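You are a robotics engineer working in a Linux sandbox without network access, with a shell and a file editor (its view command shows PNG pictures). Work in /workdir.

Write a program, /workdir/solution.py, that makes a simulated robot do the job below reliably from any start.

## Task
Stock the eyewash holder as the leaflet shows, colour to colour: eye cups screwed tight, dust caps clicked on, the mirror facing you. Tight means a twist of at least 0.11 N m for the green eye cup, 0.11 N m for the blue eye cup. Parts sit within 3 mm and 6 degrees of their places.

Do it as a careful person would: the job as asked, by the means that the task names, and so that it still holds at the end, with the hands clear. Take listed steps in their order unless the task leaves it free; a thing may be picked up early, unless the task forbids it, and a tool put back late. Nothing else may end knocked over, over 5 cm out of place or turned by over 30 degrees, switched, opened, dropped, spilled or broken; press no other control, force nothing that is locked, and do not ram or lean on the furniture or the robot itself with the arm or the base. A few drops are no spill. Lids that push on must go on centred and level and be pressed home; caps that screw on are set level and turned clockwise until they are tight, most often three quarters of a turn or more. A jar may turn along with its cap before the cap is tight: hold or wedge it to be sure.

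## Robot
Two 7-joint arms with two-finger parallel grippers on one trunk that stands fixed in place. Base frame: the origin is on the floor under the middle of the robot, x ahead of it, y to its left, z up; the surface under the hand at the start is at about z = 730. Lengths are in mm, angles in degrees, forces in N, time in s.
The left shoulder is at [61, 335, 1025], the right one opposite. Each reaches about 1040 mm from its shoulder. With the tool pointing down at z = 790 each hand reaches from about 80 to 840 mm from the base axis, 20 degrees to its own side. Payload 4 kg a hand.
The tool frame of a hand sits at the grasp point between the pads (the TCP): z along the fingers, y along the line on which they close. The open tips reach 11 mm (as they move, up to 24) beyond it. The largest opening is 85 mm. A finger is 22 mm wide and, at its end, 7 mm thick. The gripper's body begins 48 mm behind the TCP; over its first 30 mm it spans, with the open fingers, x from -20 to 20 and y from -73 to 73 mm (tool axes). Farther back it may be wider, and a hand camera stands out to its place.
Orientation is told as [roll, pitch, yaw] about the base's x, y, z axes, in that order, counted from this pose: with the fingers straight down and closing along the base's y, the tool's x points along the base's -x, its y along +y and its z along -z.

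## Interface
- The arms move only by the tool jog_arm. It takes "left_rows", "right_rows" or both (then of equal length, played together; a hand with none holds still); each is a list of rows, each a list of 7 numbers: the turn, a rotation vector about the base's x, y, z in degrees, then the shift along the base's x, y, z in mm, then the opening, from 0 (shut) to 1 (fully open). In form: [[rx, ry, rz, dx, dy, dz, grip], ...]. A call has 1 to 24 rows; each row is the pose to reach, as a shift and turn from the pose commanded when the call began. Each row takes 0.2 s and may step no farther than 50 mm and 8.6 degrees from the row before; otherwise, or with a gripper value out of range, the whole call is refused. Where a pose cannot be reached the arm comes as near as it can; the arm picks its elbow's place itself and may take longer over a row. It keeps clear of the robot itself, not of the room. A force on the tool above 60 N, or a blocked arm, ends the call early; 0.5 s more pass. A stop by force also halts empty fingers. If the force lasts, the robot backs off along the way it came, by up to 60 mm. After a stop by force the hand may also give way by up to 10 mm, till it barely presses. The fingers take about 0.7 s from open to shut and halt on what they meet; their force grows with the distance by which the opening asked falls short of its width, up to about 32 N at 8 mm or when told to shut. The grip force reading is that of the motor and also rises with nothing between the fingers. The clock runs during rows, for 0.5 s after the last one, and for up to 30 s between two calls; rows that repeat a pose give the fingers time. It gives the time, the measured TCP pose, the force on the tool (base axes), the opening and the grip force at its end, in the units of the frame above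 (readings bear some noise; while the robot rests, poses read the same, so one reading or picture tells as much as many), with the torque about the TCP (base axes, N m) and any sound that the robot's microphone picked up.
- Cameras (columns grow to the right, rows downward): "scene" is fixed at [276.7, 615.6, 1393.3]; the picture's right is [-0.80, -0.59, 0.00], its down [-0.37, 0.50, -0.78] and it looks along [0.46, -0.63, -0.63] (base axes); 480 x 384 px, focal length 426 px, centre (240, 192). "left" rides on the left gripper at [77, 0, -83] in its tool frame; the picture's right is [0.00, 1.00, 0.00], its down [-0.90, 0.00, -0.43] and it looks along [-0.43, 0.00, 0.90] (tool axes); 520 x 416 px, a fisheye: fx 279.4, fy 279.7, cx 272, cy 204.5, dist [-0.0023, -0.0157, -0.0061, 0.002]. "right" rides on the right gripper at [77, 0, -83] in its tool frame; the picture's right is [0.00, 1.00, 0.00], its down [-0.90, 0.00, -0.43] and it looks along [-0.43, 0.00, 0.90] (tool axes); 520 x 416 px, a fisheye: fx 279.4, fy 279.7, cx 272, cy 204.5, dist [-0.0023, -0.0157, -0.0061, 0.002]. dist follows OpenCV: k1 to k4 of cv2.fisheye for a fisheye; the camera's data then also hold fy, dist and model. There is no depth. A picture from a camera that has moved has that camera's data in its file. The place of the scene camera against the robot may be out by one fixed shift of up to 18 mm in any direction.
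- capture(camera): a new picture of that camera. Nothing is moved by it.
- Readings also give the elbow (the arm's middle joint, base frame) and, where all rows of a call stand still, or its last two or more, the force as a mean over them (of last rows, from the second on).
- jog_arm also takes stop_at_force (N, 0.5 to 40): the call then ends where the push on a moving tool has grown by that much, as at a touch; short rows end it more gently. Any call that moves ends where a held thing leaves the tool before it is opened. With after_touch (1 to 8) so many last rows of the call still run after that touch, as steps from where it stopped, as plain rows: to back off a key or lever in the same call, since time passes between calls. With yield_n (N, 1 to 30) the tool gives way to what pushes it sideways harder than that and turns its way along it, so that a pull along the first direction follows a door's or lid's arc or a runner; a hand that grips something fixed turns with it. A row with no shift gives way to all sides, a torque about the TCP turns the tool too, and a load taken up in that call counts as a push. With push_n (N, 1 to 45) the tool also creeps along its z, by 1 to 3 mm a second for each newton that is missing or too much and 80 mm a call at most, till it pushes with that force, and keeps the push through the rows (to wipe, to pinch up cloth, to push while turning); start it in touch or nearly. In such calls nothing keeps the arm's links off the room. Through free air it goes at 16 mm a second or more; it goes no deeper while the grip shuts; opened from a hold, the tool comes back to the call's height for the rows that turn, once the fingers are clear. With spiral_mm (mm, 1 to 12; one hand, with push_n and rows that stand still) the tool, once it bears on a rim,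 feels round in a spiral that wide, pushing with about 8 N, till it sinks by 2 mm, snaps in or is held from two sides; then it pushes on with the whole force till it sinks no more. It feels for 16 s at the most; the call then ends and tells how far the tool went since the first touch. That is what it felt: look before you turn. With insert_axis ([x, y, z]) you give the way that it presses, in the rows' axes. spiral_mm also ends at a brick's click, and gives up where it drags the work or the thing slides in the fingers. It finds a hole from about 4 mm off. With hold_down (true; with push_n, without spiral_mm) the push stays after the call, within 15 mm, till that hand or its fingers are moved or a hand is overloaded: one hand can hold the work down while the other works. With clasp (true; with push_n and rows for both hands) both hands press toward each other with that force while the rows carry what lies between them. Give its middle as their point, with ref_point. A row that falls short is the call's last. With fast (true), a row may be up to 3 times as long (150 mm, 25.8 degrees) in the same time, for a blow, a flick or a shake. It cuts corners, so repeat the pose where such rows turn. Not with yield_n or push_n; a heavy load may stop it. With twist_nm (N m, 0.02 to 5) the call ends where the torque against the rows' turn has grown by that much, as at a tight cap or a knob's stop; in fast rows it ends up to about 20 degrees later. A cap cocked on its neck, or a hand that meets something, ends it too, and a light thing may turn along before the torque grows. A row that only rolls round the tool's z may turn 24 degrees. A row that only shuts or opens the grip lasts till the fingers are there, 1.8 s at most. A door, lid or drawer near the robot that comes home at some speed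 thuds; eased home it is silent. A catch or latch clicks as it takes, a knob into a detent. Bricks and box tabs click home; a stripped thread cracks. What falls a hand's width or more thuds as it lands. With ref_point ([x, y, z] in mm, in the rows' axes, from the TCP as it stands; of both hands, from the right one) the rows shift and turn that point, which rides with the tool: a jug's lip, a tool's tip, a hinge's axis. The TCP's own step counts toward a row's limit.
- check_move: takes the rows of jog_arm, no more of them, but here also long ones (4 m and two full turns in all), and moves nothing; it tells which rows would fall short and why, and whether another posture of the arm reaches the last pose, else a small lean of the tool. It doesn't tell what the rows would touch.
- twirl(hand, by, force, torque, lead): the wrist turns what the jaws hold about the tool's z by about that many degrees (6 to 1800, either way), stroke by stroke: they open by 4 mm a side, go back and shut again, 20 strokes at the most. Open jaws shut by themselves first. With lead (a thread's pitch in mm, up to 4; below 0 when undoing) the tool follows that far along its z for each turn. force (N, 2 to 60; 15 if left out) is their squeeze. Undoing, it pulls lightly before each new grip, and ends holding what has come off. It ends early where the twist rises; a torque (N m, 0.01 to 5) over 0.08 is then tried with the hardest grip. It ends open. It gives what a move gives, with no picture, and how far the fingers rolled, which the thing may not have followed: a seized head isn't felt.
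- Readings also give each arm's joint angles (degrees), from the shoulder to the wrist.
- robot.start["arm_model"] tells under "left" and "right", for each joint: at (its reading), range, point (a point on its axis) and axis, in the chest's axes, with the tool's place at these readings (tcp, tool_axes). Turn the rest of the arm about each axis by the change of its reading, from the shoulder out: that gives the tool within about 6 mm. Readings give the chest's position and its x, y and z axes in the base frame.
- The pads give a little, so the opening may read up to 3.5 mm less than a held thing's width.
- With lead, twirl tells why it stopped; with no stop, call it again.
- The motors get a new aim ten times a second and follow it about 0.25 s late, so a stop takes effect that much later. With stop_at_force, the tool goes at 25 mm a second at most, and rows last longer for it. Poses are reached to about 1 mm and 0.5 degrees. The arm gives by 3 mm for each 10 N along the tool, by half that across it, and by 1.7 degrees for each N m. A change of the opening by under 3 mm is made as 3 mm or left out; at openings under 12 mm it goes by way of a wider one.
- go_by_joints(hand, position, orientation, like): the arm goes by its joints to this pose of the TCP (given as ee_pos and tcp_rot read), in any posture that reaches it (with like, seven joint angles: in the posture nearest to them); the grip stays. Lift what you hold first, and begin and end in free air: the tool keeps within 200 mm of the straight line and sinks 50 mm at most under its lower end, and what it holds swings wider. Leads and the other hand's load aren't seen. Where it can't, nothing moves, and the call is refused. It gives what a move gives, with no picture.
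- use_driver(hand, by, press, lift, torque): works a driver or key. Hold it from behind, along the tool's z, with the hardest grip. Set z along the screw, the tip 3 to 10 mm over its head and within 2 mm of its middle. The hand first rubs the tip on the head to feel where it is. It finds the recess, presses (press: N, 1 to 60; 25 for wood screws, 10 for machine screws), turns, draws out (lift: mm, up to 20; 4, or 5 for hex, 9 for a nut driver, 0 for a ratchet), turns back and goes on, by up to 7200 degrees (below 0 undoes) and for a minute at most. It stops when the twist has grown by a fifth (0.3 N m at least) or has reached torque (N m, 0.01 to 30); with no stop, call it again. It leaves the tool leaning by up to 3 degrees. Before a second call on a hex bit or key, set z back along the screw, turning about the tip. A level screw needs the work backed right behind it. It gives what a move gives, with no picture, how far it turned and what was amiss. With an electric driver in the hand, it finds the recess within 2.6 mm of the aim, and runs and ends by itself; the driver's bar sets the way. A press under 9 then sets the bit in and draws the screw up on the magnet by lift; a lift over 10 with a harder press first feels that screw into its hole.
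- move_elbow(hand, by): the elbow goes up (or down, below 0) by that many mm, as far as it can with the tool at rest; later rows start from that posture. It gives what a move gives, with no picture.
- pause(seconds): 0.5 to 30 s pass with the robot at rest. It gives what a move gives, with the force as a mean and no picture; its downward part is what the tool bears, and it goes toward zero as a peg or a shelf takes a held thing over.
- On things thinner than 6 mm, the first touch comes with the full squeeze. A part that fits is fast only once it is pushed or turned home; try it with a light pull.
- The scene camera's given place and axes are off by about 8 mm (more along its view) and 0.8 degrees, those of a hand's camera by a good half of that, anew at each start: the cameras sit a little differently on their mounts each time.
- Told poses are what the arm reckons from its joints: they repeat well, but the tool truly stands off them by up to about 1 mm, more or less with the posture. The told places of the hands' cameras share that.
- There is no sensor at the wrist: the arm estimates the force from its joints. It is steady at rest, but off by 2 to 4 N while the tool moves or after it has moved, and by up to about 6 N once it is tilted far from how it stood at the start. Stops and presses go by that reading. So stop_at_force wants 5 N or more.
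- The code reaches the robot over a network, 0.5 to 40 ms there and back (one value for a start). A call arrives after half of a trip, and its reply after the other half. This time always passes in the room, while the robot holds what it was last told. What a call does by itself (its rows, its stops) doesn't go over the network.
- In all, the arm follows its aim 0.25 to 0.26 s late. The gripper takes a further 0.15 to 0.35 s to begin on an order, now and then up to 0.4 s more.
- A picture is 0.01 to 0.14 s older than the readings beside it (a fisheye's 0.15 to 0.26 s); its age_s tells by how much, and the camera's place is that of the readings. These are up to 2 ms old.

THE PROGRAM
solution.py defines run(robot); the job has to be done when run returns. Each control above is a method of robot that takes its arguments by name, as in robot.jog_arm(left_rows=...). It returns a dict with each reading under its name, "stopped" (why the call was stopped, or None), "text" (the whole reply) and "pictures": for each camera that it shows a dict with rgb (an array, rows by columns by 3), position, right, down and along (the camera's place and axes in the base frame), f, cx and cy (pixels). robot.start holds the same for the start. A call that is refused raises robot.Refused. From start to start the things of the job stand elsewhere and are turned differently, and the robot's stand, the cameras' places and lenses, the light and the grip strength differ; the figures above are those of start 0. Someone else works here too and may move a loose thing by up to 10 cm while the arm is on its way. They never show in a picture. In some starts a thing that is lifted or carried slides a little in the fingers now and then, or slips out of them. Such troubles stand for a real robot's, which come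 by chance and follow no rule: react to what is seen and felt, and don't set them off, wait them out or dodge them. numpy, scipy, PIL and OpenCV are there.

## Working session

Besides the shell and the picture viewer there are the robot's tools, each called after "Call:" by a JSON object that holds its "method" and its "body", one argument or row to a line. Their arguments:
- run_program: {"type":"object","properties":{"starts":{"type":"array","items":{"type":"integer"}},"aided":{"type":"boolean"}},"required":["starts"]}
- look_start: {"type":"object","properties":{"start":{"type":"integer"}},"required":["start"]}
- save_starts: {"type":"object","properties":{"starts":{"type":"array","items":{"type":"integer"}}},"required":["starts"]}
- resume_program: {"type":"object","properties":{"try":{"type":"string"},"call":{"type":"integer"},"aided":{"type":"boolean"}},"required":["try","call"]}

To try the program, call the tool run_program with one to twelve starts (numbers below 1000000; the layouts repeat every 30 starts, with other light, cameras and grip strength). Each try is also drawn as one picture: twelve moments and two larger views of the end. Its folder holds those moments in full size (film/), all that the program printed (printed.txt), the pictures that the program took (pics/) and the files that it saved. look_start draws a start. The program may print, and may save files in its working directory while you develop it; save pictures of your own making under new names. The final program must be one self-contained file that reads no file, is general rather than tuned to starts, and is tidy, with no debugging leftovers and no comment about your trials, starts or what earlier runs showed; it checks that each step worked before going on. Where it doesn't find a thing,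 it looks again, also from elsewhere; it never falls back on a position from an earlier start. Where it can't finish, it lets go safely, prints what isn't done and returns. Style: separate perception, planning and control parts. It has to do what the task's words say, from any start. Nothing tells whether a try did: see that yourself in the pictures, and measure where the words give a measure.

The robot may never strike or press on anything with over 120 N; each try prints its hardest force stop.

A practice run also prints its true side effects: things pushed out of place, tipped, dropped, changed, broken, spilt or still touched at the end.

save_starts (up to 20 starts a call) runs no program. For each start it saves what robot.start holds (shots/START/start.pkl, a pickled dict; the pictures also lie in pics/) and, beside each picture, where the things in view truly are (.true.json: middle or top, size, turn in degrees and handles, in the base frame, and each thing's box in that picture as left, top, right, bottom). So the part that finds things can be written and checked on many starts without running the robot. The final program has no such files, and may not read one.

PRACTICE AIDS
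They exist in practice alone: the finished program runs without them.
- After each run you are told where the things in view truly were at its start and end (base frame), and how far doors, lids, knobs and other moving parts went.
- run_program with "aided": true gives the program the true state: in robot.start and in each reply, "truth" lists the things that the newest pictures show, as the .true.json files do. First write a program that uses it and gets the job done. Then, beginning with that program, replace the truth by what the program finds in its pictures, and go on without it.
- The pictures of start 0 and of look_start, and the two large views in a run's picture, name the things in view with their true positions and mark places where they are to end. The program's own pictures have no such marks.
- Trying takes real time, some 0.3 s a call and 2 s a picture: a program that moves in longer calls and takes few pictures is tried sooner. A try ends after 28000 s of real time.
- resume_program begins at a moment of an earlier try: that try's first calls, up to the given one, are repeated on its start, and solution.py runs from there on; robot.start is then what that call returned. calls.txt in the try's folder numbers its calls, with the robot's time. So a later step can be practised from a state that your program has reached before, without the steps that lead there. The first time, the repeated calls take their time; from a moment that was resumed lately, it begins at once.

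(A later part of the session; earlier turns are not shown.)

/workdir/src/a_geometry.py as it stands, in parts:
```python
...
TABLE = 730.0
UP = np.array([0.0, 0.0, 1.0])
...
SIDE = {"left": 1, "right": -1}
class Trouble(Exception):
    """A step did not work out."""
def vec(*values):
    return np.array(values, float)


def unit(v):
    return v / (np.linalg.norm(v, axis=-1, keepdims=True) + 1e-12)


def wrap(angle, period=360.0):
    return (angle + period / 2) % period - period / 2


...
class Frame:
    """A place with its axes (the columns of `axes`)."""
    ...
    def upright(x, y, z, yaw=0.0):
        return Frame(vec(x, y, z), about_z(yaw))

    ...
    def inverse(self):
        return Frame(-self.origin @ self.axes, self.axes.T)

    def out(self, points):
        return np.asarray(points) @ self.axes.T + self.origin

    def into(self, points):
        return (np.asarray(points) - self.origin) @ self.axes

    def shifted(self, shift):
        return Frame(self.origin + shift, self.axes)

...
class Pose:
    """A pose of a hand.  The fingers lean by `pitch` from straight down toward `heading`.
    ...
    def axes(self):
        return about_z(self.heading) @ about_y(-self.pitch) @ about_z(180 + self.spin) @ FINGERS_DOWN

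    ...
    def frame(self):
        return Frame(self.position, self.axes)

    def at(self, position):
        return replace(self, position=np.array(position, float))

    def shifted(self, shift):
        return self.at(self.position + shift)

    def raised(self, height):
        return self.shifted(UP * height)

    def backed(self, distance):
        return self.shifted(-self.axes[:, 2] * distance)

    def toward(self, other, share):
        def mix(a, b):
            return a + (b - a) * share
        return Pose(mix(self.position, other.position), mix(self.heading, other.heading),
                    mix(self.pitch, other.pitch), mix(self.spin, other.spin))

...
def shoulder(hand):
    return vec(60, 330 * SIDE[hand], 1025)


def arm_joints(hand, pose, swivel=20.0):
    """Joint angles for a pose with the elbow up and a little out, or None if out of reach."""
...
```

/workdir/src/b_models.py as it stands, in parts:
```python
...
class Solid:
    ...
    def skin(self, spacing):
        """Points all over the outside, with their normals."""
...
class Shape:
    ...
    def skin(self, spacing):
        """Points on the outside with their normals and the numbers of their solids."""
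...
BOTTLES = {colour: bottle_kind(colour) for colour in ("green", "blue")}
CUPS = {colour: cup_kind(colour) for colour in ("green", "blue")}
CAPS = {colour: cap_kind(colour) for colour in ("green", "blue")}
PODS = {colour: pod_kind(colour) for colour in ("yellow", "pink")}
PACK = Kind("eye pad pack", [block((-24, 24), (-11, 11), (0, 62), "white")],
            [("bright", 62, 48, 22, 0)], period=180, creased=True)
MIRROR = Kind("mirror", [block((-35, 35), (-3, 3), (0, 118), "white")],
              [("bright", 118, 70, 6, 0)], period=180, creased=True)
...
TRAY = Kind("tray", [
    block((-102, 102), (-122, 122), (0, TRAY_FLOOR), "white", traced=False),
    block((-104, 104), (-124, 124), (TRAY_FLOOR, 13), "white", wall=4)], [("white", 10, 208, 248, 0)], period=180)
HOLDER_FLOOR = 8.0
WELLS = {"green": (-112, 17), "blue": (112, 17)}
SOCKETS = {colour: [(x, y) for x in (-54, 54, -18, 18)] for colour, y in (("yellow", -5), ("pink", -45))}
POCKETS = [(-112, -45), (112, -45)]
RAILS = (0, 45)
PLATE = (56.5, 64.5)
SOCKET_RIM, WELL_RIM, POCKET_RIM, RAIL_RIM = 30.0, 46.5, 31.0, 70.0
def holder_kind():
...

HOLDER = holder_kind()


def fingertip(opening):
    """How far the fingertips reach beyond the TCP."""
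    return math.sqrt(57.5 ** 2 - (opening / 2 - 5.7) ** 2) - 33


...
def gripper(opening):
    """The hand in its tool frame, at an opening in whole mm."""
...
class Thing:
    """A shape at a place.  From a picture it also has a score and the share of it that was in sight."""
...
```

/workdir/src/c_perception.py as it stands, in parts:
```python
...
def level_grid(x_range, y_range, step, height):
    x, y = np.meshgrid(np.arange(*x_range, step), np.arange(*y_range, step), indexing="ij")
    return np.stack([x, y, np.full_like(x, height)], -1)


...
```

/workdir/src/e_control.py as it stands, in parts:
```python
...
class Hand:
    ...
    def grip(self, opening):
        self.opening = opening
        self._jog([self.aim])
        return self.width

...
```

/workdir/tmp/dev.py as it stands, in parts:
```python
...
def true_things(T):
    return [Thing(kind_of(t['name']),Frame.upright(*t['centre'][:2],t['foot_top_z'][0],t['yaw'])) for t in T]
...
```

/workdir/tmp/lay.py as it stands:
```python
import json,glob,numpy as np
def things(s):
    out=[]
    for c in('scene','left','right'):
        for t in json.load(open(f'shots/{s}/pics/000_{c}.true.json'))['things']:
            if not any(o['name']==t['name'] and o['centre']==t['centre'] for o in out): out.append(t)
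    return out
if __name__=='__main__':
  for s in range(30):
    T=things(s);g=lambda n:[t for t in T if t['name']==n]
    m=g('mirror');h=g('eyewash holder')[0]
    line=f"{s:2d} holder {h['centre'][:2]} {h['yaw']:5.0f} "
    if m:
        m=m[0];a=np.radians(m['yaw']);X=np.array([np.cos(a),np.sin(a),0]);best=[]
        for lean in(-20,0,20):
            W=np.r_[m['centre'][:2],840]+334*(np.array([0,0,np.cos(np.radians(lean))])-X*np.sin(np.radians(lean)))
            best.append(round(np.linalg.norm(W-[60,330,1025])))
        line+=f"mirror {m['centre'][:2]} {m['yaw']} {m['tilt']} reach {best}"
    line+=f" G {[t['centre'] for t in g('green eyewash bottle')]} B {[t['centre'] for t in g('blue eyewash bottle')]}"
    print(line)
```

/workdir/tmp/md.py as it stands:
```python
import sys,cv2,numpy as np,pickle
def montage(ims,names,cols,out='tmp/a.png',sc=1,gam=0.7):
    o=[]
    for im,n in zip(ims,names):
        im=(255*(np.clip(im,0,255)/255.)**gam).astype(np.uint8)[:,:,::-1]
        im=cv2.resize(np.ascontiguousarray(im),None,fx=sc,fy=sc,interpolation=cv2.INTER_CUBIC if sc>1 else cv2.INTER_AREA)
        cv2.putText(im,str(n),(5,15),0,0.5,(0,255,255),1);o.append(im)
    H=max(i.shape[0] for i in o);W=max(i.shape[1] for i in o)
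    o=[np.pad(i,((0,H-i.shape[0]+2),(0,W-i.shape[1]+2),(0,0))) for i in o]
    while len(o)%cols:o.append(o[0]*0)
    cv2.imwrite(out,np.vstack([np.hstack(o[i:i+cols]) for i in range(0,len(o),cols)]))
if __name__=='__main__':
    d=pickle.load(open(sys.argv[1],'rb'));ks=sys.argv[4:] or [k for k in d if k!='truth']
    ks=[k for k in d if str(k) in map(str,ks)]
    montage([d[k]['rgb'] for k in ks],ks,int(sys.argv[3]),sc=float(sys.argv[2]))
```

View /workdir/tmp/a.png

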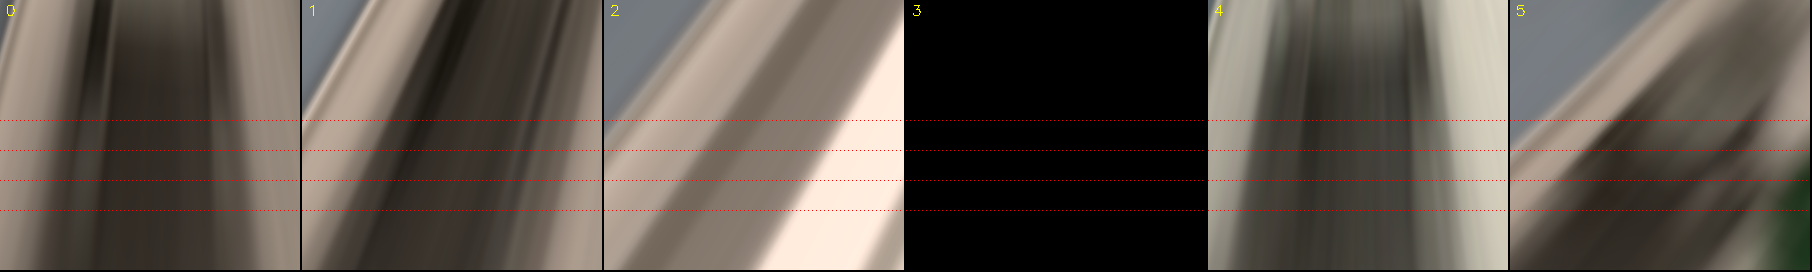

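```bash
cd /workdir; cat > src/d_planning.py <<'E'


# ======================================================================================
# Planning
# ======================================================================================

@dataclass(frozen=True)
class Handling:
    """How a kind of thing is held and put in.

    `height` is that of the TCP over the thing's foot, `width` what the fingers close on.
    `bearings` are the hand's headings against the thing's length (None: any, for round things).
    `lift` frees it from where it stands, and `depth` is how far it goes into its seat.
    """
    height: float
    width: float
    opening: int
    pitches: tuple
    bearings: tuple = None
    lift: float = 20.0
    depth: float = 0.0


ALONG = (0, 180)
HANDLING = {
    HOLDER: Handling(105, 8, 34, (0, 15, -15, 25, -25), ALONG, lift=8),
    MIRROR: Handling(130, 6, 26, (0, 12, -12, 24, -24), ALONG, lift=32, depth=RAIL_RIM - HOLDER_FLOOR),
    PACK: Handling(54, 48, 64, (40, 30, 48, 20), (90,), depth=POCKET_RIM - HOLDER_FLOOR),
    **{kind: Handling(85, 52, 74, (30, 40, 20, 50), depth=WELL_RIM - HOLDER_FLOOR) for kind in BOTTLES.values()},
    **{kind: Handling(40, 35.6, 54, (0,)) for kind in CUPS.values()},
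    **{kind: Handling(25, 42, 56, (0,), depth=7) for kind in CAPS.values()},
    **{kind: Handling(62, 18, 30, (25, 32, 40, 18, 10), (90, 75, 105, 60, 120, 45, 135),
                      depth=SOCKET_RIM - HOLDER_FLOOR) for kind in PODS.values()}}

NECK_TOP, THREAD_LENGTH, CAP_OVER_CUP = 122.0, 6.0, 32.5
LOOKING_HEIGHT = TABLE + 160


@dataclass(frozen=True, eq=False)
class Slot:
    """Where a part belongs: its seat in the holder's frame, and the slot that it sits on, if any."""
    name: str
    kind: Kind
    seat: Frame
    base: "Slot" = None


def leaflet():
    """The slots in the order in which the leaflet fills them."""
    def slot(kind, x, y, z=HOLDER_FLOOR, base=None, number=""):
        return Slot(f"{kind.name} {number}".strip(), kind, Frame.upright(x, y, z), base)
    cup_foot = HOLDER_FLOOR + NECK_TOP - THREAD_LENGTH
    bottles = [slot(BOTTLES[colour], *at) for colour, at in WELLS.items()]
    cups = [slot(CUPS[colour], *at, cup_foot, base) for (colour, at), base in zip(WELLS.items(), bottles)]
    caps = [slot(CAPS[colour], *at, cup_foot + CAP_OVER_CUP, base) for (colour, at), base in zip(WELLS.items(), cups)]
    pods = [slot(PODS[colour], *at, number=i + 1) for colour, row in SOCKETS.items() for i, at in enumerate(row)]
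    packs = [slot(PACK, *at, number=i + 1) for i, at in enumerate(POCKETS)]
    return [*bottles, *cups, *caps, slot(MIRROR, *RAILS), *pods, *packs]


def home(hand):
    return Pose(vec(520, 330 * SIDE[hand], 1050), 0, 15)


def camera_at(eye, heading, pitch):
    """The pose that puts the hand's camera at a point."""
    pose = Pose(np.zeros(3), heading, pitch)
    return pose.at(eye - pose.axes @ CAMERA_IN_TOOL)


def within_range(hand, heading):
    """The same heading, counted so that the wrist can turn there."""
    middle = -30 * SIDE[hand]
    return middle + wrap(heading - middle)


def strain(hand, pose):
    """0 for an easy pose, up to 1 at a joint's limit, and infinite beyond."""
    joints = arm_joints(hand, pose)
    if joints is None or abs(pose.heading + 30 * SIDE[hand]) > 150:
        return math.inf
    margin = min(joints[3] - 8, 2 * (142 - joints[3]), 114 - joints[5], joints[5] - 8, 170 - abs(joints[4]),
                 170 - abs(joints[6]))
    return math.inf if margin < 0 else max(0.0, 1 - margin / 20)


def drawn_in(hand, pose):
    """The pose, moved toward or away from the shoulder as far as it takes to be reached with ease."""
    outward = unit((pose.position - shoulder(hand)) * [1, 1, 0])
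    options = [pose.shifted(outward * shift) for shift in (0, -15, 15, -30, 30, -50, 50, -80, 80, -120)]
    return next((option for option in options if strain(hand, option) < 0.7), pose)


@dataclass(frozen=True, eq=False)
class Load:
    """A thing in the hand, with its place in the tool frame."""
    kind: Kind
    grip: Frame

    def thing(self, tool):
        return Thing(self.kind, tool @ self.grip)

    def pose_for(self, foot, heading):
        """The pose of the hand that stands the thing upright with its foot at a point."""
        up = self.grip.axes[:, 2]
        pose = Pose(foot, heading, math.degrees(math.atan2(up[0], -up[2])))
        return pose.shifted(-pose.axes @ self.grip.origin)


@lru_cache(maxsize=None)
def hand_points(opening):
    near, far = gripper(opening).skin(4.0)[0], gripper(opening).skin(10.0)[0]
    return np.vstack([near[near[:, 2] > -60], far[far[:, 2] <= -60]])


def clearance(pose, opening, things, load=None, limit=15.0):
    """The gap between the hand with its load and the things, up to a limit."""
    points = hand_points(int(round(opening)))
    if load:
        points = np.vstack([points, load.grip.out(load.kind.skin(5.0)[0])])
    points = pose.frame.out(points)
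    limit = min(limit, points[:, 2].min() - TABLE + 6)
    for thing in things:
        low = points[points[:, 2] < thing.frame.origin[2] + thing.kind.height + limit]
        if len(low):
            limit = thing.kind.distance(thing.frame.into(low), limit)
    return limit


def passable(hand, poses, opening, things, load, margin):
    """Whether the straight lines between some poses stay within reach and keep a margin."""
    for start, end in zip(poses, poses[1:]):
        distance, angle = start.gap(end)
        shares = np.linspace(0, 1, 2 + int(distance / 14 + angle / 8))[1:]
        steps = [start.toward(end, share) for share in shares]
        if any(strain(hand, step) > 1 for step in steps[:-1]) or any(
                clearance(step, opening, things, load, margin) < margin for step in steps):
            return False
    return True


def route(hand, start, end, opening, things, load=None):
    """Poses that lead from start to end over the things, no higher than it takes."""
    room = [clearance(pose, opening, things, load) - 2 for pose in (start, end)]
    if passable(hand, [start, end], opening, things, load, 15):
        return [end]
    lowest = min(start.position[2], end.position[2])
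    for margin, height in itertools.product((18, 8), np.arange(lowest, 1060, 15)):
        up, down = (pose.raised(max(0, height - pose.position[2])) for pose in (start, end))
        up, down = drawn_in(hand, up), drawn_in(hand, down)
        middle = drawn_in(hand, up.toward(down, 0.5))
        across = [up, down] if np.allclose(middle.position, up.toward(down, 0.5).position) else [up, middle, down]
        if (max(strain(hand, up), strain(hand, down)) <= 1
                and min(clearance(pose, opening, things, load, margin) for pose in across) >= margin
                and passable(hand, across, opening, things, load, margin)
                and passable(hand, [start, up], opening, things, load, min(8, room[0]))
                and passable(hand, [down, end], opening, things, load, min(8, room[1]))):
            poses = [start, *across, end]
            return [b for a, b in zip(poses, poses[1:]) if sum(a.gap(b)) > 0.5 or b is end]
    raise Trouble(f"the {hand} hand finds no clear way")


def grasp_cost(hand, pose, opening, things, rise):
    """How tight and how strained it is to come down to a pose from `rise` above it."""
    effort = max(strain(hand, pose), strain(hand, pose.raised(rise)))
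    if effort > 1:
        return math.inf
    gap = 12.0
    for height in (0, 20, 45):
        gap = clearance(pose.raised(height), opening, things, limit=gap)
    return math.inf if gap < 0.5 else 4 * effort + 24 / gap


@dataclass(frozen=True)
class Transfer:
    """The way to take a part: by which hand, at what pitch, and the headings for taking and for putting."""
    hand: str
    pitch: float
    take: float
    put: float
    cost: float

    def grasp(self, part):
        return Pose(part.frame.origin + UP * HANDLING[part.kind].height, self.take, self.pitch)


def plan_transfer(hand, part, seat, things):
    """The easiest way for a hand to bring a part to a seat, or None."""
    handling = HANDLING[part.kind]

    @lru_cache(maxsize=None)
    def cost(frame, heading, pitch, rise):
        pose = Pose(frame.origin + UP * handling.height, within_range(hand, heading), pitch)
        return grasp_cost(hand, pose, handling.opening, things, rise) + abs(wrap(heading + 20 * SIDE[hand])) / 200

    options = []
    for rank, pitch in enumerate(handling.pitches):
        def take_cost(heading):
            return cost(part.frame, heading, pitch, 16.0)

        def put_cost(heading):
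            return cost(seat, heading, pitch, handling.depth + 25)
        if handling.bearings is None:
            headings = range(-180, 180, 15)
            pairs = [(min(headings, key=take_cost), min(headings, key=put_cost))]
        else:
            pairs = [(part.frame.yaw + bearing, seat.yaw + bearing) for bearing in handling.bearings]
        options += [Transfer(hand, pitch, within_range(hand, take), within_range(hand, put),
                             take_cost(take) + put_cost(put) + 0.4 * rank) for take, put in pairs]
    best = min(options, key=lambda option: option.cost)
    return best if math.isfinite(best.cost) else None


def steadying_pose(hand, bottle):
    """The pose in which a hand holds a bottle from the front, under the hand that turns its cup."""
    return Pose(bottle.frame.origin + UP * 72, -25 * SIDE[hand], 58, -180 * SIDE[hand])


def calibration_poses(hand, holder):
    """Poses that show a hand's camera the holder's sockets from four sides and from above."""
    sockets, side, poses = holder.frame.out(vec(0, -25, SOCKET_RIM)), SIDE[hand], []
    for heading, pitches in ((0, (35, 45, 25)), (50 * side, (20, 30, 10)), (-45 * side, (10, 20, 35)),
                             (-90 * side, (25, 35, 10, 45)), (-140 * side, (0, 10, -10))):
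        for pitch in pitches:
            sight = Pose(sockets, heading, pitch).axes @ CAMERA_AXIS
            pose = camera_at(sockets - 235 * sight, heading, pitch)
            pose = pose.raised(max(0.0, LOOKING_HEIGHT + 15 - pose.position[2]))
            eye = pose.frame.out(CAMERA_IN_TOOL)
            hidden = holder.depth(eye, unit(sockets - eye)[None])[0] < np.linalg.norm(sockets - eye) - 30
            if strain(hand, pose) < 0.7 and not hidden:
                poses.append(pose)
                break
    return poses


def footprint_gaps(places, obstacles):
    """For each place of the holder (x, y, yaw): its gap to some points on the table."""
    turn = np.radians(places[:, 2:])
    x, y = obstacles[:, 0] - places[:, :1], obstacles[:, 1] - places[:, 1:2]
    beyond = np.abs([x * np.cos(turn) + y * np.sin(turn), y * np.cos(turn) - x * np.sin(turn)])
    return (beyond - HOLDER.high[:2, None, None]).max(0).min(1)


def plan_holder_move(holder, trays, loose):
    """How to bring the holder between the trays, facing the robot: a hand and its poses.

    Gives None if it stands well already.
    """
    handling, here = HANDLING[HOLDER], vec(*holder.frame.origin[:2], holder.frame.yaw)
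    obstacles = np.vstack([thing.frame.out(thing.kind.skin(14.0)[0]) for thing in (*trays, *loose)])
    obstacles = np.unique(np.round(obstacles[:, :2] / 5), axis=0) * 5
    front = min(tray.frame.origin[0] for tray in trays) - TRAY.high[1]
    wanted = vec(max(580, front + 40), np.mean([tray.frame.origin[1] for tray in trays]) / 2, -90)
    goals = wanted + level_grid((-20, 41), (-100, 101), 10.0, 0.0).reshape(-1, 3)
    merits = np.minimum(footprint_gaps(goals, obstacles), 40) - np.linalg.norm(goals - wanted, axis=1) / 5
    goal = goals[merits.argmax()]
    if np.linalg.norm((here - goal)[:2]) < 25 and abs(wrap(here[2] + 90)) < 6:
        return None

    def gap(path):
        places = np.vstack([np.linspace(a, b, 2 + int(np.abs(b - a).max() / 8)) for a, b in zip(path, path[1:])])
        gaps = footprint_gaps(places, obstacles)
        return 30.0 if gaps.min() > 30 else gaps.min() + 0.1 * np.minimum(gaps, 30).mean() - 3

    def poses(hand, path, bearing, pitch):
        start = within_range(hand, here[2] + bearing)
        return [Pose(Frame.upright(x, y, TABLE, yaw).out(vec(0, np.mean(PLATE), handling.height)),
                     start + yaw - here[2], pitch) for x, y, yaw in path]

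    options = []
    short_way = wrap(-90 - here[2])
    pivots = level_grid((goal[0] - 20, here[0] + 41), (goal[1] - 80, goal[1] + 81), 20.0, 0.0).reshape(-1, 3)
    for turn in (short_way, short_way - math.copysign(360, short_way)):
        end = vec(*goal[:2], here[2] + turn)
        paths = [[here, end]] + [[here, vec(x, y, here[2]), vec(x, y, end[2]), end]
                                 for x, y, _ in (here, goal, *pivots)]
        costs = [sum(np.linalg.norm(b - a) for a, b in zip(path, path[1:])) / 60 - gap(path) for path in paths]
        path = paths[int(np.argmin(costs))]
        for hand, bearing, pitch in itertools.product(SIDE, handling.bearings, handling.pitches):
            way = poses(hand, path, bearing, pitch)
            steps = [a.toward(b, share) for a, b in zip(way, way[1:]) for share in np.linspace(0, 1, 7)]
            effort = max(strain(hand, step.raised(rise)) for step in steps for rise in (0, 50))
            if effort <= 1 and gap(path) > 0 and passable(hand, way, 8, loose, None, 8):
                options.append((min(costs) + 8 * effort + abs(pitch) / 8, hand, way))
    if not options:
        raise Trouble("there is no room to turn the holder")
    return min(options, key=lambda option: option[0])[1:]
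E
python - <<'E'
p='/workdir/src/b_models.py';s=open(p).read()
s=s.replace('''def fingertip(opening):''','''CAMERA_IN_TOOL, CAMERA_AXIS = vec(77, 0, -83), vec(-0.43, 0, 0.903)


def fingertip(opening):''').replace('''HOLDER = holder_kind()


CAMERA_IN_TOOL''','''HOLDER = holder_kind()

CAMERA_IN_TOOL''')
open(p,'w').write(s)
E
cat > tmp/t_plan.py <<'E'
from dev import *
from lay import things
def layout(s):
    T=true_things(things(s));trays=[]
    for c,sg in(('pink',1),('yellow',-1)):
        pods=[t for t in T if t.kind is PODS[c]]
        if len(pods)<4:
            f=glob.glob(f'/workdir/runs/01[89]_start{s}/data.pkl')
            if not f: return None
            T=true_things(pickle.load(open(f[0],'rb'))['truth']);pods=[t for t in T if t.kind is PODS[c]][:4]
        F=Frame.upright(*np.mean([t.frame.origin for t in pods],0),pods[0].frame.yaw);trays.append(Thing(TRAY,F@Frame.upright(32*sg,51,-4)))
        col='green' if sg>0 else 'blue'
        for kind,at in((CUPS[col],(95,57)),(CAPS[col],(91,-17)),(PACK,(-3,83))):
            if not any(t.kind is kind and t.frame.origin[1]*sg>0 for t in T): T.append(Thing(kind,F@Frame.upright(at[0]*sg,at[1],0)))
    H=[t for t in T if t.kind is HOLDER][0]
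    return H,trays,[t for t in T if t.kind is not HOLDER]
if __name__=='__main__':
  for s in range(int(sys.argv[1]),30,2):
    L=layout(s)
    if L is None: print(s,'no truth');continue
    H,trays,loose=L;t0=time.time();line=f'{s} cal {[len(calibration_poses(h,H)) for h in SIDE]} '
    try: mv=plan_holder_move(H,trays,loose)
    except Trouble as e: print(s,e);continue
    if mv:
        hand,way=mv;ld=Load(HOLDER,way[0].frame.inverse()@H.frame);H=ld.thing(way[-1].frame);line+=f'{hand[0]} n{len(way)} p{way[0].pitch} h{way[0].heading:.0f}>{way[-1].heading:.0f} {H.frame.origin[:2].round()} '
    line+='%.1fs |'%(time.time()-t0);placed=[];t0=time.time()
    for slot in leaflet():
        seat=H.frame@slot.seat;opts=[]
        for part in [p for p in loose if p.kind is slot.kind]:
            hand='left' if part.frame.origin[1]>H.frame.origin[1] else 'right'
            tr=plan_transfer(hand,part,seat,[H,*trays,*placed,*[o for o in loose if o is not part]])
            if tr: opts.append((tr.cost+np.linalg.norm(part.frame.origin-seat.origin)/300,tr,part))
        if not opts: line+=f' NONE:{slot.name}';continue
        _,tr,part=min(opts,key=lambda o:o[0]);loose.remove(part);placed.append(Thing(slot.kind,seat))
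        line+=f' {tr.pitch},{tr.take:.0f},{tr.put:.0f}:{tr.cost:.0f}'
    print(line,'%.1fs'%(time.time()-t0))
E
export OMP_NUM_THREADS=1 OPENBLAS_NUM_THREADS=1; (python tmp/t_plan.py 0 > tmp/p0.txt & python tmp/t_plan.py 1 > tmp/p1.txt; wait); sort -n tmp/p0.txt tmp/p1.txt
```

```text
0 cal [5, 5] l n2 p0 h-74>90 [580.  -8.] 0.4s | 30,-15,0:4 30,15,0:4 0,-75,-15:4 0,60,15:4 0,-45,-15:8 0,45,15:8 0,-89,-90:15 32,3,15:11 25,-42,-30:8 40,3,15:16 40,-12,0:15 32,16,15:7 25,16,15:5 40,16,15:14 40,1,0:15 48,-12,0:8 48,1,0:10 7.5s
1 cal [5, 5] l n2 p0 h41>-90 [580.  19.] 0.3s | 30,15,0:4 30,0,0:4 0,-75,-15:4 0,60,15:4 0,-45,-15:8 0,30,15:8 0,-88,-90:15 25,5,15:12 25,-40,-30:8 32,5,15:16 NONE:yellow pod 4 25,32,30:7 25,17,15:6 32,17,15:14 40,2,0:18 40,2,0:11 40,-10,0:13 7.1s
2 cal [5, 3] l n4 p0 h19>-90 [610.  21.] 0.3s | 30,-15,0:4 30,15,0:4 0,-30,-15:4 0,30,15:4 0,-30,-15:8 0,30,15:8 0,-92,-90:15 32,10,15:10 25,-35,-30:8 10,40,45:16 40,-5,0:15 32,13,15:7 25,13,15:5 40,13,15:14 40,-2,0:17 48,-5,0:8 40,-2,0:10 6.9s
3 cal [5, 5] l n4 p0 h-1>-90 [580. -26.] 0.3s | 30,60,0:4 30,0,0:4 0,-15,-15:4 0,75,15:4 0,-30,-15:8 0,45,15:8 0,-89,-90:15 32,29,30:13 25,-46,-45:9 10,44,45:17 NONE:yellow pod 4 25,31,30:7 10,16,15:6 32,16,15:15 NONE:pink pod 4 40,1,0:13 40,-1,0:15 6.7s
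4 there is no room to turn the holder
5 cal [5, 5] l n4 p0 h-19>90 [580.   4.] 0.4s | 30,0,0:4 30,45,0:4 0,-75,-15:4 0,75,15:4 0,-60,-15:8 0,60,15:8 0,-90,-90:15 25,45,45:13 25,-30,-30:8 10,45,45:16 NONE:yellow pod 4 25,30,30:7 25,15,15:5 40,15,15:14 40,0,0:17 40,0,0:10 40,0,0:14 6.7s
6 cal [4, 5] r n4 p0 h14>90 [580. -27.] 0.3s | 30,-15,0:4 30,30,0:4 0,-15,-15:4 0,75,15:4 0,-45,-15:8 0,30,15:8 0,-101,-90:15 25,42,45:12 25,-33,-30:8 10,42,45:16 40,-3,0:15 32,4,15:7 10,-11,0:6 40,4,15:14 40,-11,0:18 40,-3,0:10 40,-11,0:12 6.8s
7 cal [5, 5] r n4 p0 h1>90 [580. -71.] 0.3s | 30,0,0:4 30,30,0:4 0,-75,-15:4 0,15,15:4 0,-45,-15:8 0,30,15:8 0,-99,-90:19 25,40,45:13 25,-35,-30:8 10,40,45:16 40,-5,0:19 25,6,15:7 25,6,15:6 10,36,45:17 NONE:pink pod 4 40,-5,0:11 40,-9,0:13 6.5s
8 cal [5, 5] l n4 p0 h-2>-90 [580.  13.] 0.3s | 30,-45,0:4 30,-15,0:4 0,-75,-15:4 0,15,15:4 0,-60,-15:8 0,45,15:8 0,-91,-90:15 25,54,45:11 25,-36,-45:8 40,24,15:16 40,9,0:19 25,14,15:7 25,14,15:6 10,44,45:17 NONE:pink pod 4 40,-1,0:12 40,9,0:12 6.5s
9 cal [5, 5] l n4 p0 h-4>-90 [580. -41.] 0.3s | 30,-45,0:4 30,45,0:4 0,-75,-15:4 0,75,15:4 0,-45,-15:8 0,60,15:8 0,-96,-90:15 40,16,15:11 25,-29,-30:8 10,46,45:16 NONE:yellow pod 4 25,24,30:7 25,9,15:5 40,9,15:14 40,-6,0:18 40,-6,0:10 NONE:eye pad pack 2 6.8s
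10 cal [5, 3] l n4 p0 h33>-90 [580.  87.] 0.4s | 30,-15,0:4 30,-15,0:4 0,-60,-15:4 0,45,15:4 0,-30,-15:8 0,15,15:8 0,-84,-90:15 25,9,30:9 32,-66,-45:8 32,-6,15:14 40,-21,0:15 25,36,30:7 25,21,15:6 40,21,15:14 40,6,0:18 48,-21,0:9 40,6,0:11 6.9s
11 cal [5, 5] l n4 p0 h-42>-90 [580.   7.] 0.3s | 30,45,0:4 30,-15,0:4 0,-60,-15:4 0,60,15:4 0,-45,-15:8 0,30,15:8 0,-82,-90:15 32,10,15:12 25,-35,-30:8 32,10,15:15 NONE:yellow pod 4 25,38,30:7 10,23,15:6 32,23,15:15 NONE:pink pod 4 40,-5,0:12 40,8,0:13 6.8s
12 cal [4, 5] r n4 p0 h19>-90 [580. -92.] 0.3s | 30,-15,0:4 30,45,0:4 0,-75,-15:4 0,15,15:4 0,-45,-15:8 0,30,15:8 NONE:mirror 25,38,45:13 25,-37,-30:8 10,38,45:16 40,-7,0:19 25,6,15:7 25,6,15:6 10,36,45:17 NONE:pink pod 4 40,-9,0:12 40,-7,0:12 6.8s
13 cal [5, 5] r n4 p0 h-10>-90 [560. -91.] 0.4s | 30,0,0:4 30,45,0:4 0,-15,-15:4 0,15,15:4 0,-45,-15:8 0,60,15:8 0,-95,-90:18 25,44,30:9 25,-31,-45:8 40,29,15:16 40,14,0:17 25,25,30:7 25,10,15:5 40,10,15:14 40,-5,0:16 40,-5,0:9 40,14,0:15 6.9s
14 cal [4, 5] r n4 p0 h-21>90 [570. -39.] 0.5s | 30,-15,0:4 30,45,0:4 0,-75,-15:4 0,75,15:4 0,-45,-15:8 0,45,15:8 0,-94,-90:15 25,54,45:10 32,-36,-45:7 10,54,45:16 40,9,0:18 25,26,30:7 25,11,15:5 40,11,15:14 40,-4,0:16 40,-4,0:10 40,9,0:12 6.9s
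15 cal [5, 5] l n4 p0 h-20>90 [580.  35.] 0.4s | 30,-45,0:4 30,0,0:4 0,-75,-15:4 0,75,15:4 0,-60,-15:8 0,30,15:8 0,-95,-90:15 32,13,15:12 25,-32,-30:8 32,13,15:15 NONE:yellow pod 4 25,10,15:8 10,-5,0:6 10,40,45:17 NONE:pink pod 4 40,-2,0:12 NONE:eye pad pack 2 6.3s
16 cal [5, 5] l n4 p15 h-50>-90 [580.  -1.] 0.2s | 30,-15,0:4 30,15,0:4 0,-75,-15:4 0,75,15:4 0,-30,-15:8 0,60,15:8 0,-90,-90:18 25,45,45:11 25,-30,-30:7 10,45,45:16 40,0,0:15 25,30,30:7 25,15,15:5 40,15,15:14 40,0,0:16 40,0,0:10 48,0,0:10 6.7s
17 cal [5, 3] r n4 p15 h22>90 [610.  39.] 0.3s | 30,-30,0:4 30,0,0:4 0,-15,-15:4 0,15,15:4 0,-60,-15:8 0,30,15:8 0,-90,-90:15 25,22,30:10 25,-38,-30:8 32,7,15:15 40,-8,0:15 25,30,30:7 25,15,15:5 32,15,15:14 40,0,0:17 48,-8,0:9 40,0,0:10 6.7s
18 cal [5, 3] r n4 p25 h9>90 [580.  19.] 0.2s | 30,-15,0:4 30,15,0:4 0,-60,-15:4 0,60,15:4 0,-30,-15:8 0,30,15:8 0,-85,-90:15 32,7,15:10 25,-38,-30:8 40,7,15:16 40,-8,0:15 25,35,30:7 25,20,15:5 40,20,15:14 40,5,0:15 48,-8,0:8 48,5,0:9 6.7s
19 cal [5, 5] 0.0s | 30,-15,0:4 30,45,0:4 0,-75,-15:4 0,75,15:4 0,-45,-15:8 0,30,15:8 0,-87,-91:15 25,43,44:11 25,-32,-31:8 10,43,44:16 40,-2,-1:15 25,33,29:7 25,18,14:5 40,18,14:14 40,3,-1:15 40,3,-1:10 40,-2,-1:10 6.6s
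20 cal [3, 5] r n4 p0 h-19>-90 [ 590. -106.] 0.3s | 30,0,0:4 30,45,-15:4 0,-75,-15:4 0,60,15:4 0,-60,-15:8 0,45,15:8 NONE:mirror 25,34,45:13 32,-56,-45:7 10,34,45:16 40,-11,0:16 25,30,30:7 18,15,15:6 32,15,15:14 NONE:pink pod 4 40,-11,0:10 40,0,0:13 6.6s
21 cal [5, 5] l n2 p0 h-4>-90 [580.  16.] 0.2s | 30,0,0:4 30,15,0:4 0,-75,-15:4 0,15,15:4 0,-45,-15:8 0,45,15:8 0,-96,-90:17 25,58,45:9 32,-32,-45:7 10,58,45:16 40,13,0:19 25,24,30:7 10,-6,0:6 40,9,15:14 NONE:pink pod 4 40,13,0:13 40,-6,0:17 6.7s
22 cal [3, 5] r n4 p0 h32>-90 [580. -45.] 0.4s | 30,-15,0:4 30,30,0:4 0,-75,-15:4 0,75,15:4 0,-60,-15:8 0,30,15:8 0,-92,-90:16 25,44,45:10 25,-31,-30:8 10,44,45:16 40,-1,0:15 25,28,30:7 25,13,15:5 40,13,15:14 40,-2,0:15 40,-2,0:10 40,-1,0:11 6.9s
23 cal [5, 3] l n2 p0 h-16>90 [580.  10.] 0.3s | 30,-15,0:4 30,15,0:4 0,-75,-15:4 0,75,15:4 0,-45,-15:8 0,60,15:8 0,-93,-90:15 25,47,45:11 25,-28,-30:7 10,47,45:16 40,2,0:15 32,12,15:6 10,-3,0:6 40,12,15:14 40,-3,0:18 40,-3,0:11 40,2,0:10 6.9s
24 cal [3, 5] r n4 p0 h7>-90 [580. -33.] 0.4s | 30,-15,0:4 30,0,0:4 0,-75,-15:4 0,15,15:4 0,-60,-15:8 0,-30,15:8 0,-92,-90:15 25,47,30:8 32,-28,-45:7 40,32,15:16 40,17,0:18 32,13,15:7 25,13,15:5 40,13,15:14 40,-2,0:15 40,-2,0:10 48,17,0:14 7.1s
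25 cal [5, 5] r n4 p0 h28>90 [580. -57.] 0.3s | 30,-45,0:4 30,-30,0:4 0,-75,-15:4 0,15,15:4 0,-45,-15:8 0,30,15:8 0,-95,-90:17 32,8,15:13 25,-37,-30:8 32,8,15:14 NONE:yellow pod 4 25,10,15:7 25,10,15:5 10,40,45:17 NONE:pink pod 4 40,-5,0:12 40,-7,0:12 6.3s
26 cal [5, 5] l n4 p0 h-2>-90 [580.  -3.] 0.3s | 30,-45,0:4 30,15,0:4 0,-75,-15:4 0,60,15:4 0,-60,-15:8 0,30,15:8 0,-92,-90:15 32,8,15:11 32,-52,-45:8 10,38,45:16 40,-7,0:15 32,13,15:7 25,13,15:5 40,13,15:14 40,-2,0:17 48,-7,0:9 40,-2,0:10 6.8s
27 cal [5, 5] l n4 p0 h3>-90 [580. -10.] 0.3s | 30,-45,0:4 30,-15,0:4 0,-15,-15:4 0,75,15:4 0,-30,-15:8 0,60,15:8 0,-83,-90:15 25,51,45:12 25,-24,-30:10 10,51,45:16 NONE:yellow pod 4 25,37,30:7 10,22,15:6 32,22,15:15 NONE:pink pod 4 40,7,0:14 40,6,0:15 6.1s
28 cal [3, 5] r n4 p0 h-36>90 [ 560. -142.] 0.5s | 40,-15,0:5 30,15,-15:4 0,-75,-15:4 0,75,15:4 0,-45,-15:8 0,60,15:8 NONE:mirror 25,31,30:11 32,-44,-45:8 10,46,45:16 NONE:yellow pod 4 32,8,15:7 25,8,15:5 40,8,15:14 40,-7,0:15 48,-7,0:8 NONE:eye pad pack 2 6.5s
29 cal [5, 5] l n2 p0 h-6>-90 [580. -39.] 0.2s | 30,-15,0:4 30,45,0:4 0,-15,-15:4 0,60,15:4 0,-45,-15:8 0,30,15:8 0,-89,-90:15 25,38,45:11 25,-37,-30:8 40,8,15:16 40,-7,0:16 32,16,15:7 25,16,15:5 40,16,15:14 40,1,0:15 40,1,0:9 40,-7,0:11 6.6s
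```

```bash
cd /workdir; python - <<'E'
p='/workdir/src/d_planning.py';s=open(p).read()
a=s.index('@dataclass(frozen=True)\nclass Handling');b=s.index('NECK_TOP,')
s=s[:a]+'''@dataclass(frozen=True)
class Handling:
    """How a kind of thing is held and put in.

    The fingers close on `width`, reach down to `tips` above its foot, and have its middle line `inset`
    behind their ends.  `bearings` are the hand's headings against the thing's length (None: any).
    `lift` frees it from where it stands, and `depth` is how far it goes into its seat.
    """
    width: float
    tips: float
    inset: float
    opening: int
    release: int
    pitches: tuple
    bearings: tuple = None
    lift: float = 20.0
    depth: float = 0.0

    def pose(self, foot, heading, pitch):
        """The pose in which the hand holds a thing whose foot is at a point."""
        lean = math.radians(abs(pitch))
        height = self.tips + self.inset * math.cos(lean) + FINGER_WIDTH / 2 * math.sin(lean)
        return Pose(foot + UP * height, heading, pitch).backed(fingertip(self.width) - self.inset)


ALONG = (0, 180)
HANDLING = {
    HOLDER: Handling(8, 81, 15, 34, 34, (0, 15, -15, 25, -25), ALONG, lift=8),
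    MIRROR: Handling(6, 106, 6, 26, 18, (0, 12, -12, 24, -24), ALONG, lift=32, depth=RAIL_RIM - HOLDER_FLOOR),
    PACK: Handling(48, 30, 14, 64, 58, (35, 42, 28, 50, 20), (90,), depth=POCKET_RIM - HOLDER_FLOOR),
    **{kind: Handling(52, 61, 19, 74, 66, (30, 40, 20, 50), depth=WELL_RIM - HOLDER_FLOOR)
       for kind in BOTTLES.values()},
    **{kind: Handling(35.6, 17, 0, 54, 48, (0,)) for kind in CUPS.values()},
    **{kind: Handling(42, 3, 0, 56, 54, (0,), depth=7) for kind in CAPS.values()},
    **{kind: Handling(18, 42, 12, 30, 26, (25, 18, 32, 10, 40), (90, 75, 105, 60, 120, 45, 135),
                      depth=SOCKET_RIM - HOLDER_FLOOR) for kind in PODS.values()}}

'''+s[b:]
s=s.replace("return Pose(part.frame.origin + UP * HANDLING[part.kind].height, self.take, self.pitch)","return HANDLING[part.kind].pose(part.frame.origin, self.take, self.pitch)")
s=s.replace('''    def cost(frame, heading, pitch, rise):
        pose = Pose(frame.origin + UP * handling.height, within_range(hand, heading), pitch)
        return grasp_cost(hand, pose, handling.opening, things, rise) + abs(wrap(heading + 20 * SIDE[hand])) / 200''','''    def cost(frame, heading, pitch, opening, rise):
        pose = handling.pose(frame.origin, within_range(hand, heading), pitch)
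        return grasp_cost(hand, pose, opening, things, rise) + abs(wrap(heading + 20 * SIDE[hand])) / 200''')
s=s.replace("cost(part.frame, heading, pitch, 16.0)","cost(part.frame, heading, pitch, handling.opening, 16.0)").replace("cost(seat, heading, pitch, handling.depth + 25)","cost(seat, heading, pitch, handling.release, handling.depth + 25)")
s=s.replace('''        return [Pose(Frame.upright(x, y, TABLE, yaw).out(vec(0, np.mean(PLATE), handling.height)),
                     start + yaw - here[2], pitch) for x, y, yaw in path]''','''        return [handling.pose(Frame.upright(x, y, TABLE, yaw).out(vec(0, np.mean(PLATE), 0)),
                              start + yaw - here[2], pitch) for x, y, yaw in path]''')
s=s.replace("np.minimum(footprint_gaps(goals, obstacles), 40) - np.linalg.norm(goals - wanted, axis=1) / 5","np.minimum(footprint_gaps(goals, obstacles), 28) - np.linalg.norm(goals - wanted, axis=1) / 5")
open(p,'w').write(s)
p='/workdir/src/b_models.py';s=open(p).read()
s=s.replace("CAMERA_IN_TOOL, CAMERA_AXIS =","FINGER_WIDTH = 22.0\nCAMERA_IN_TOOL, CAMERA_AXIS =")
open(p,'w').write(s)
E
cat > tmp/t_pod.py <<'E'
from t_plan import *
F=Frame.upright(580,0,730,-90);S=leaflet();H=Thing(HOLDER,F)
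for tips in(42,45,47):
  h=replace(HANDLING[PODS['pink']],tips=tips)
  for i in(7,10,14):
    things=[H]+[Thing(s.kind,F@s.seat) for s in S[:i]]
    print(tips,S[i].name,*[np.array([clearance(h.pose((F@S[i].seat).origin,hd,p),26,things) for hd in(-30,-15,0,15,30)]).round(1) for p in(0,10,18,25,32)])
h=HANDLING[PACK];things=[H]+[Thing(s.kind,F@s.seat) for s in S[:15]]
for tips in(30,36,42): print(tips,[round(clearance(replace(h,tips=tips).pose((F@S[15].seat).origin,0,p),58,things),1) for p in(10,20,28,35,42,50)])
H,trays,loose=layout(4);print(H.frame.origin,[(t.frame.origin,t.frame.yaw) for t in trays])
E
python tmp/t_pod.py; python - <<'E'
import sys;sys.path.insert(0,'/workdir/tmp')
from t_plan import *
H,trays,loose=layout(4);print([(t.kind.name,t.frame.origin) for t in loose])
E
```

```text
42 yellow pod 1 [-6.8 -6.3 -7.9 -2.5  2.9] [-7.1 -6.  -4.5  2.3  2.1] [-6.7 -3.8 -1.1  4.4  4.6] [-6.7 -3.5  2.1  6.2  9.7] [-6.3 -3.1  3.5  8.8  9.6]
42 yellow pod 4 [0.7 1.8 1.8 1.8 0.7] [0.3 2.1 3.4 2.1 0.3] [0.2 2.1 4.  2.1 0.2] [0.1 2.2 5.3 2.2 0.1] [-0.   3.2  5.4  3.2 -0. ]
42 pink pod 4 [0.7 1.8 1.8 1.8 0.7] [0.3 2.1 3.4 2.1 0.3] [0.2 2.1 4.  2.1 0.2] [0.1 2.2 5.3 2.2 0.1] [-0.   3.2  5.4  3.2 -0. ]
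45 yellow pod 1 [-6.  -6.  -5.  -2.5  2.9] [-6.7 -5.7 -2.6  1.8  1.4] [-6.8 -3.2 -1.9  4.6  6.9] [-5.6 -3.1  2.1  5.9  8.2] [-5.2 -3.   4.   7.3 11.6]
45 yellow pod 4 [2.1 3.5 4.  3.5 2.1] [2.4 3.3 5.1 3.4 2.4] [1.9 3.4 5.5 3.1 1.9] [1.9 3.  6.4 3.4 1.9] [1.6 3.5 6.4 3.1 1.6]
45 pink pod 4 [2.1 3.5 4.  3.5 2.1] [2.4 3.3 5.1 3.4 2.4] [1.9 3.4 5.5 3.1 1.9] [1.9 3.  6.4 3.4 1.9] [1.6 3.5 6.4 3.1 1.6]
47 yellow pod 1 [-7.4 -7.1 -5.3 -2.7  2.4] [-6.7 -4.7 -2.9  2.5  1.6] [-6.  -3.4 -1.9  3.9  6.3] [-5.2 -3.5  1.9  5.6  9.6] [-4.8 -2.8  2.9  8.7 11.6]
47 yellow pod 4 [3.2 3.9 5.5 3.9 3.2] [2.9 4.1 6.4 4.1 2.8] [2.4 3.1 6.4 3.9 2.4] [2.1 3.4 6.4 3.4 2.1] [2.  3.1 6.4 3.3 2. ]
47 pink pod 4 [3.2 3.9 5.5 3.9 3.2] [2.9 4.1 6.4 4.1 2.8] [2.4 3.1 6.4 3.9 2.4] [2.1 3.4 6.4 3.4 2.1] [2.  3.1 6.4 3.3 2. ]
30 [-4.6, -4.9, 1.6, 5.1, 8.0, 8.2]
36 [-6.0, -1.9, 4.4, 5.1, 8.0, 9.7]
42 [-7.0, 2.6, 7.2, 7.5, 8.6, 11.3]
[672. -47. 730.] [(array([670.96, 286.41, 730.  ]), -82.0), (array([ 623.21, -312.91,  730.  ]), -98.0)]
[('green bottle', array([831., 181., 730.])), ('pink pod', array([595., 283., 734.])), ('pink pod', array([588., 332., 734.])), ('pink pod', array([644., 290., 734.])), ('pink pod', array([637., 339., 734.])), ('eye pad pack', array([698., 325., 734.])), ('blue bottle', array([ 729., -253.,  734.])), ('yellow pod', array([ 547., -309.,  734.])), ('yellow pod', array([ 540., -359.,  734.])), ('yellow pod', array([ 597., -316.,  734.])), ('yellow pod', array([ 589., -366.,  734.])), ('eye pad pack', array([ 650., -353.,  734.])), ('mirror', array([756., 338., 734.])), ('green eye cup', array([685., 225., 734.])), ('green dust cap', array([612., 219., 734.])), ('blue eye cup', array([ 637.92, -251.36,  734.  ])), ('blue dust cap', array([ 564.08, -245.02,  734.  ]))]
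```

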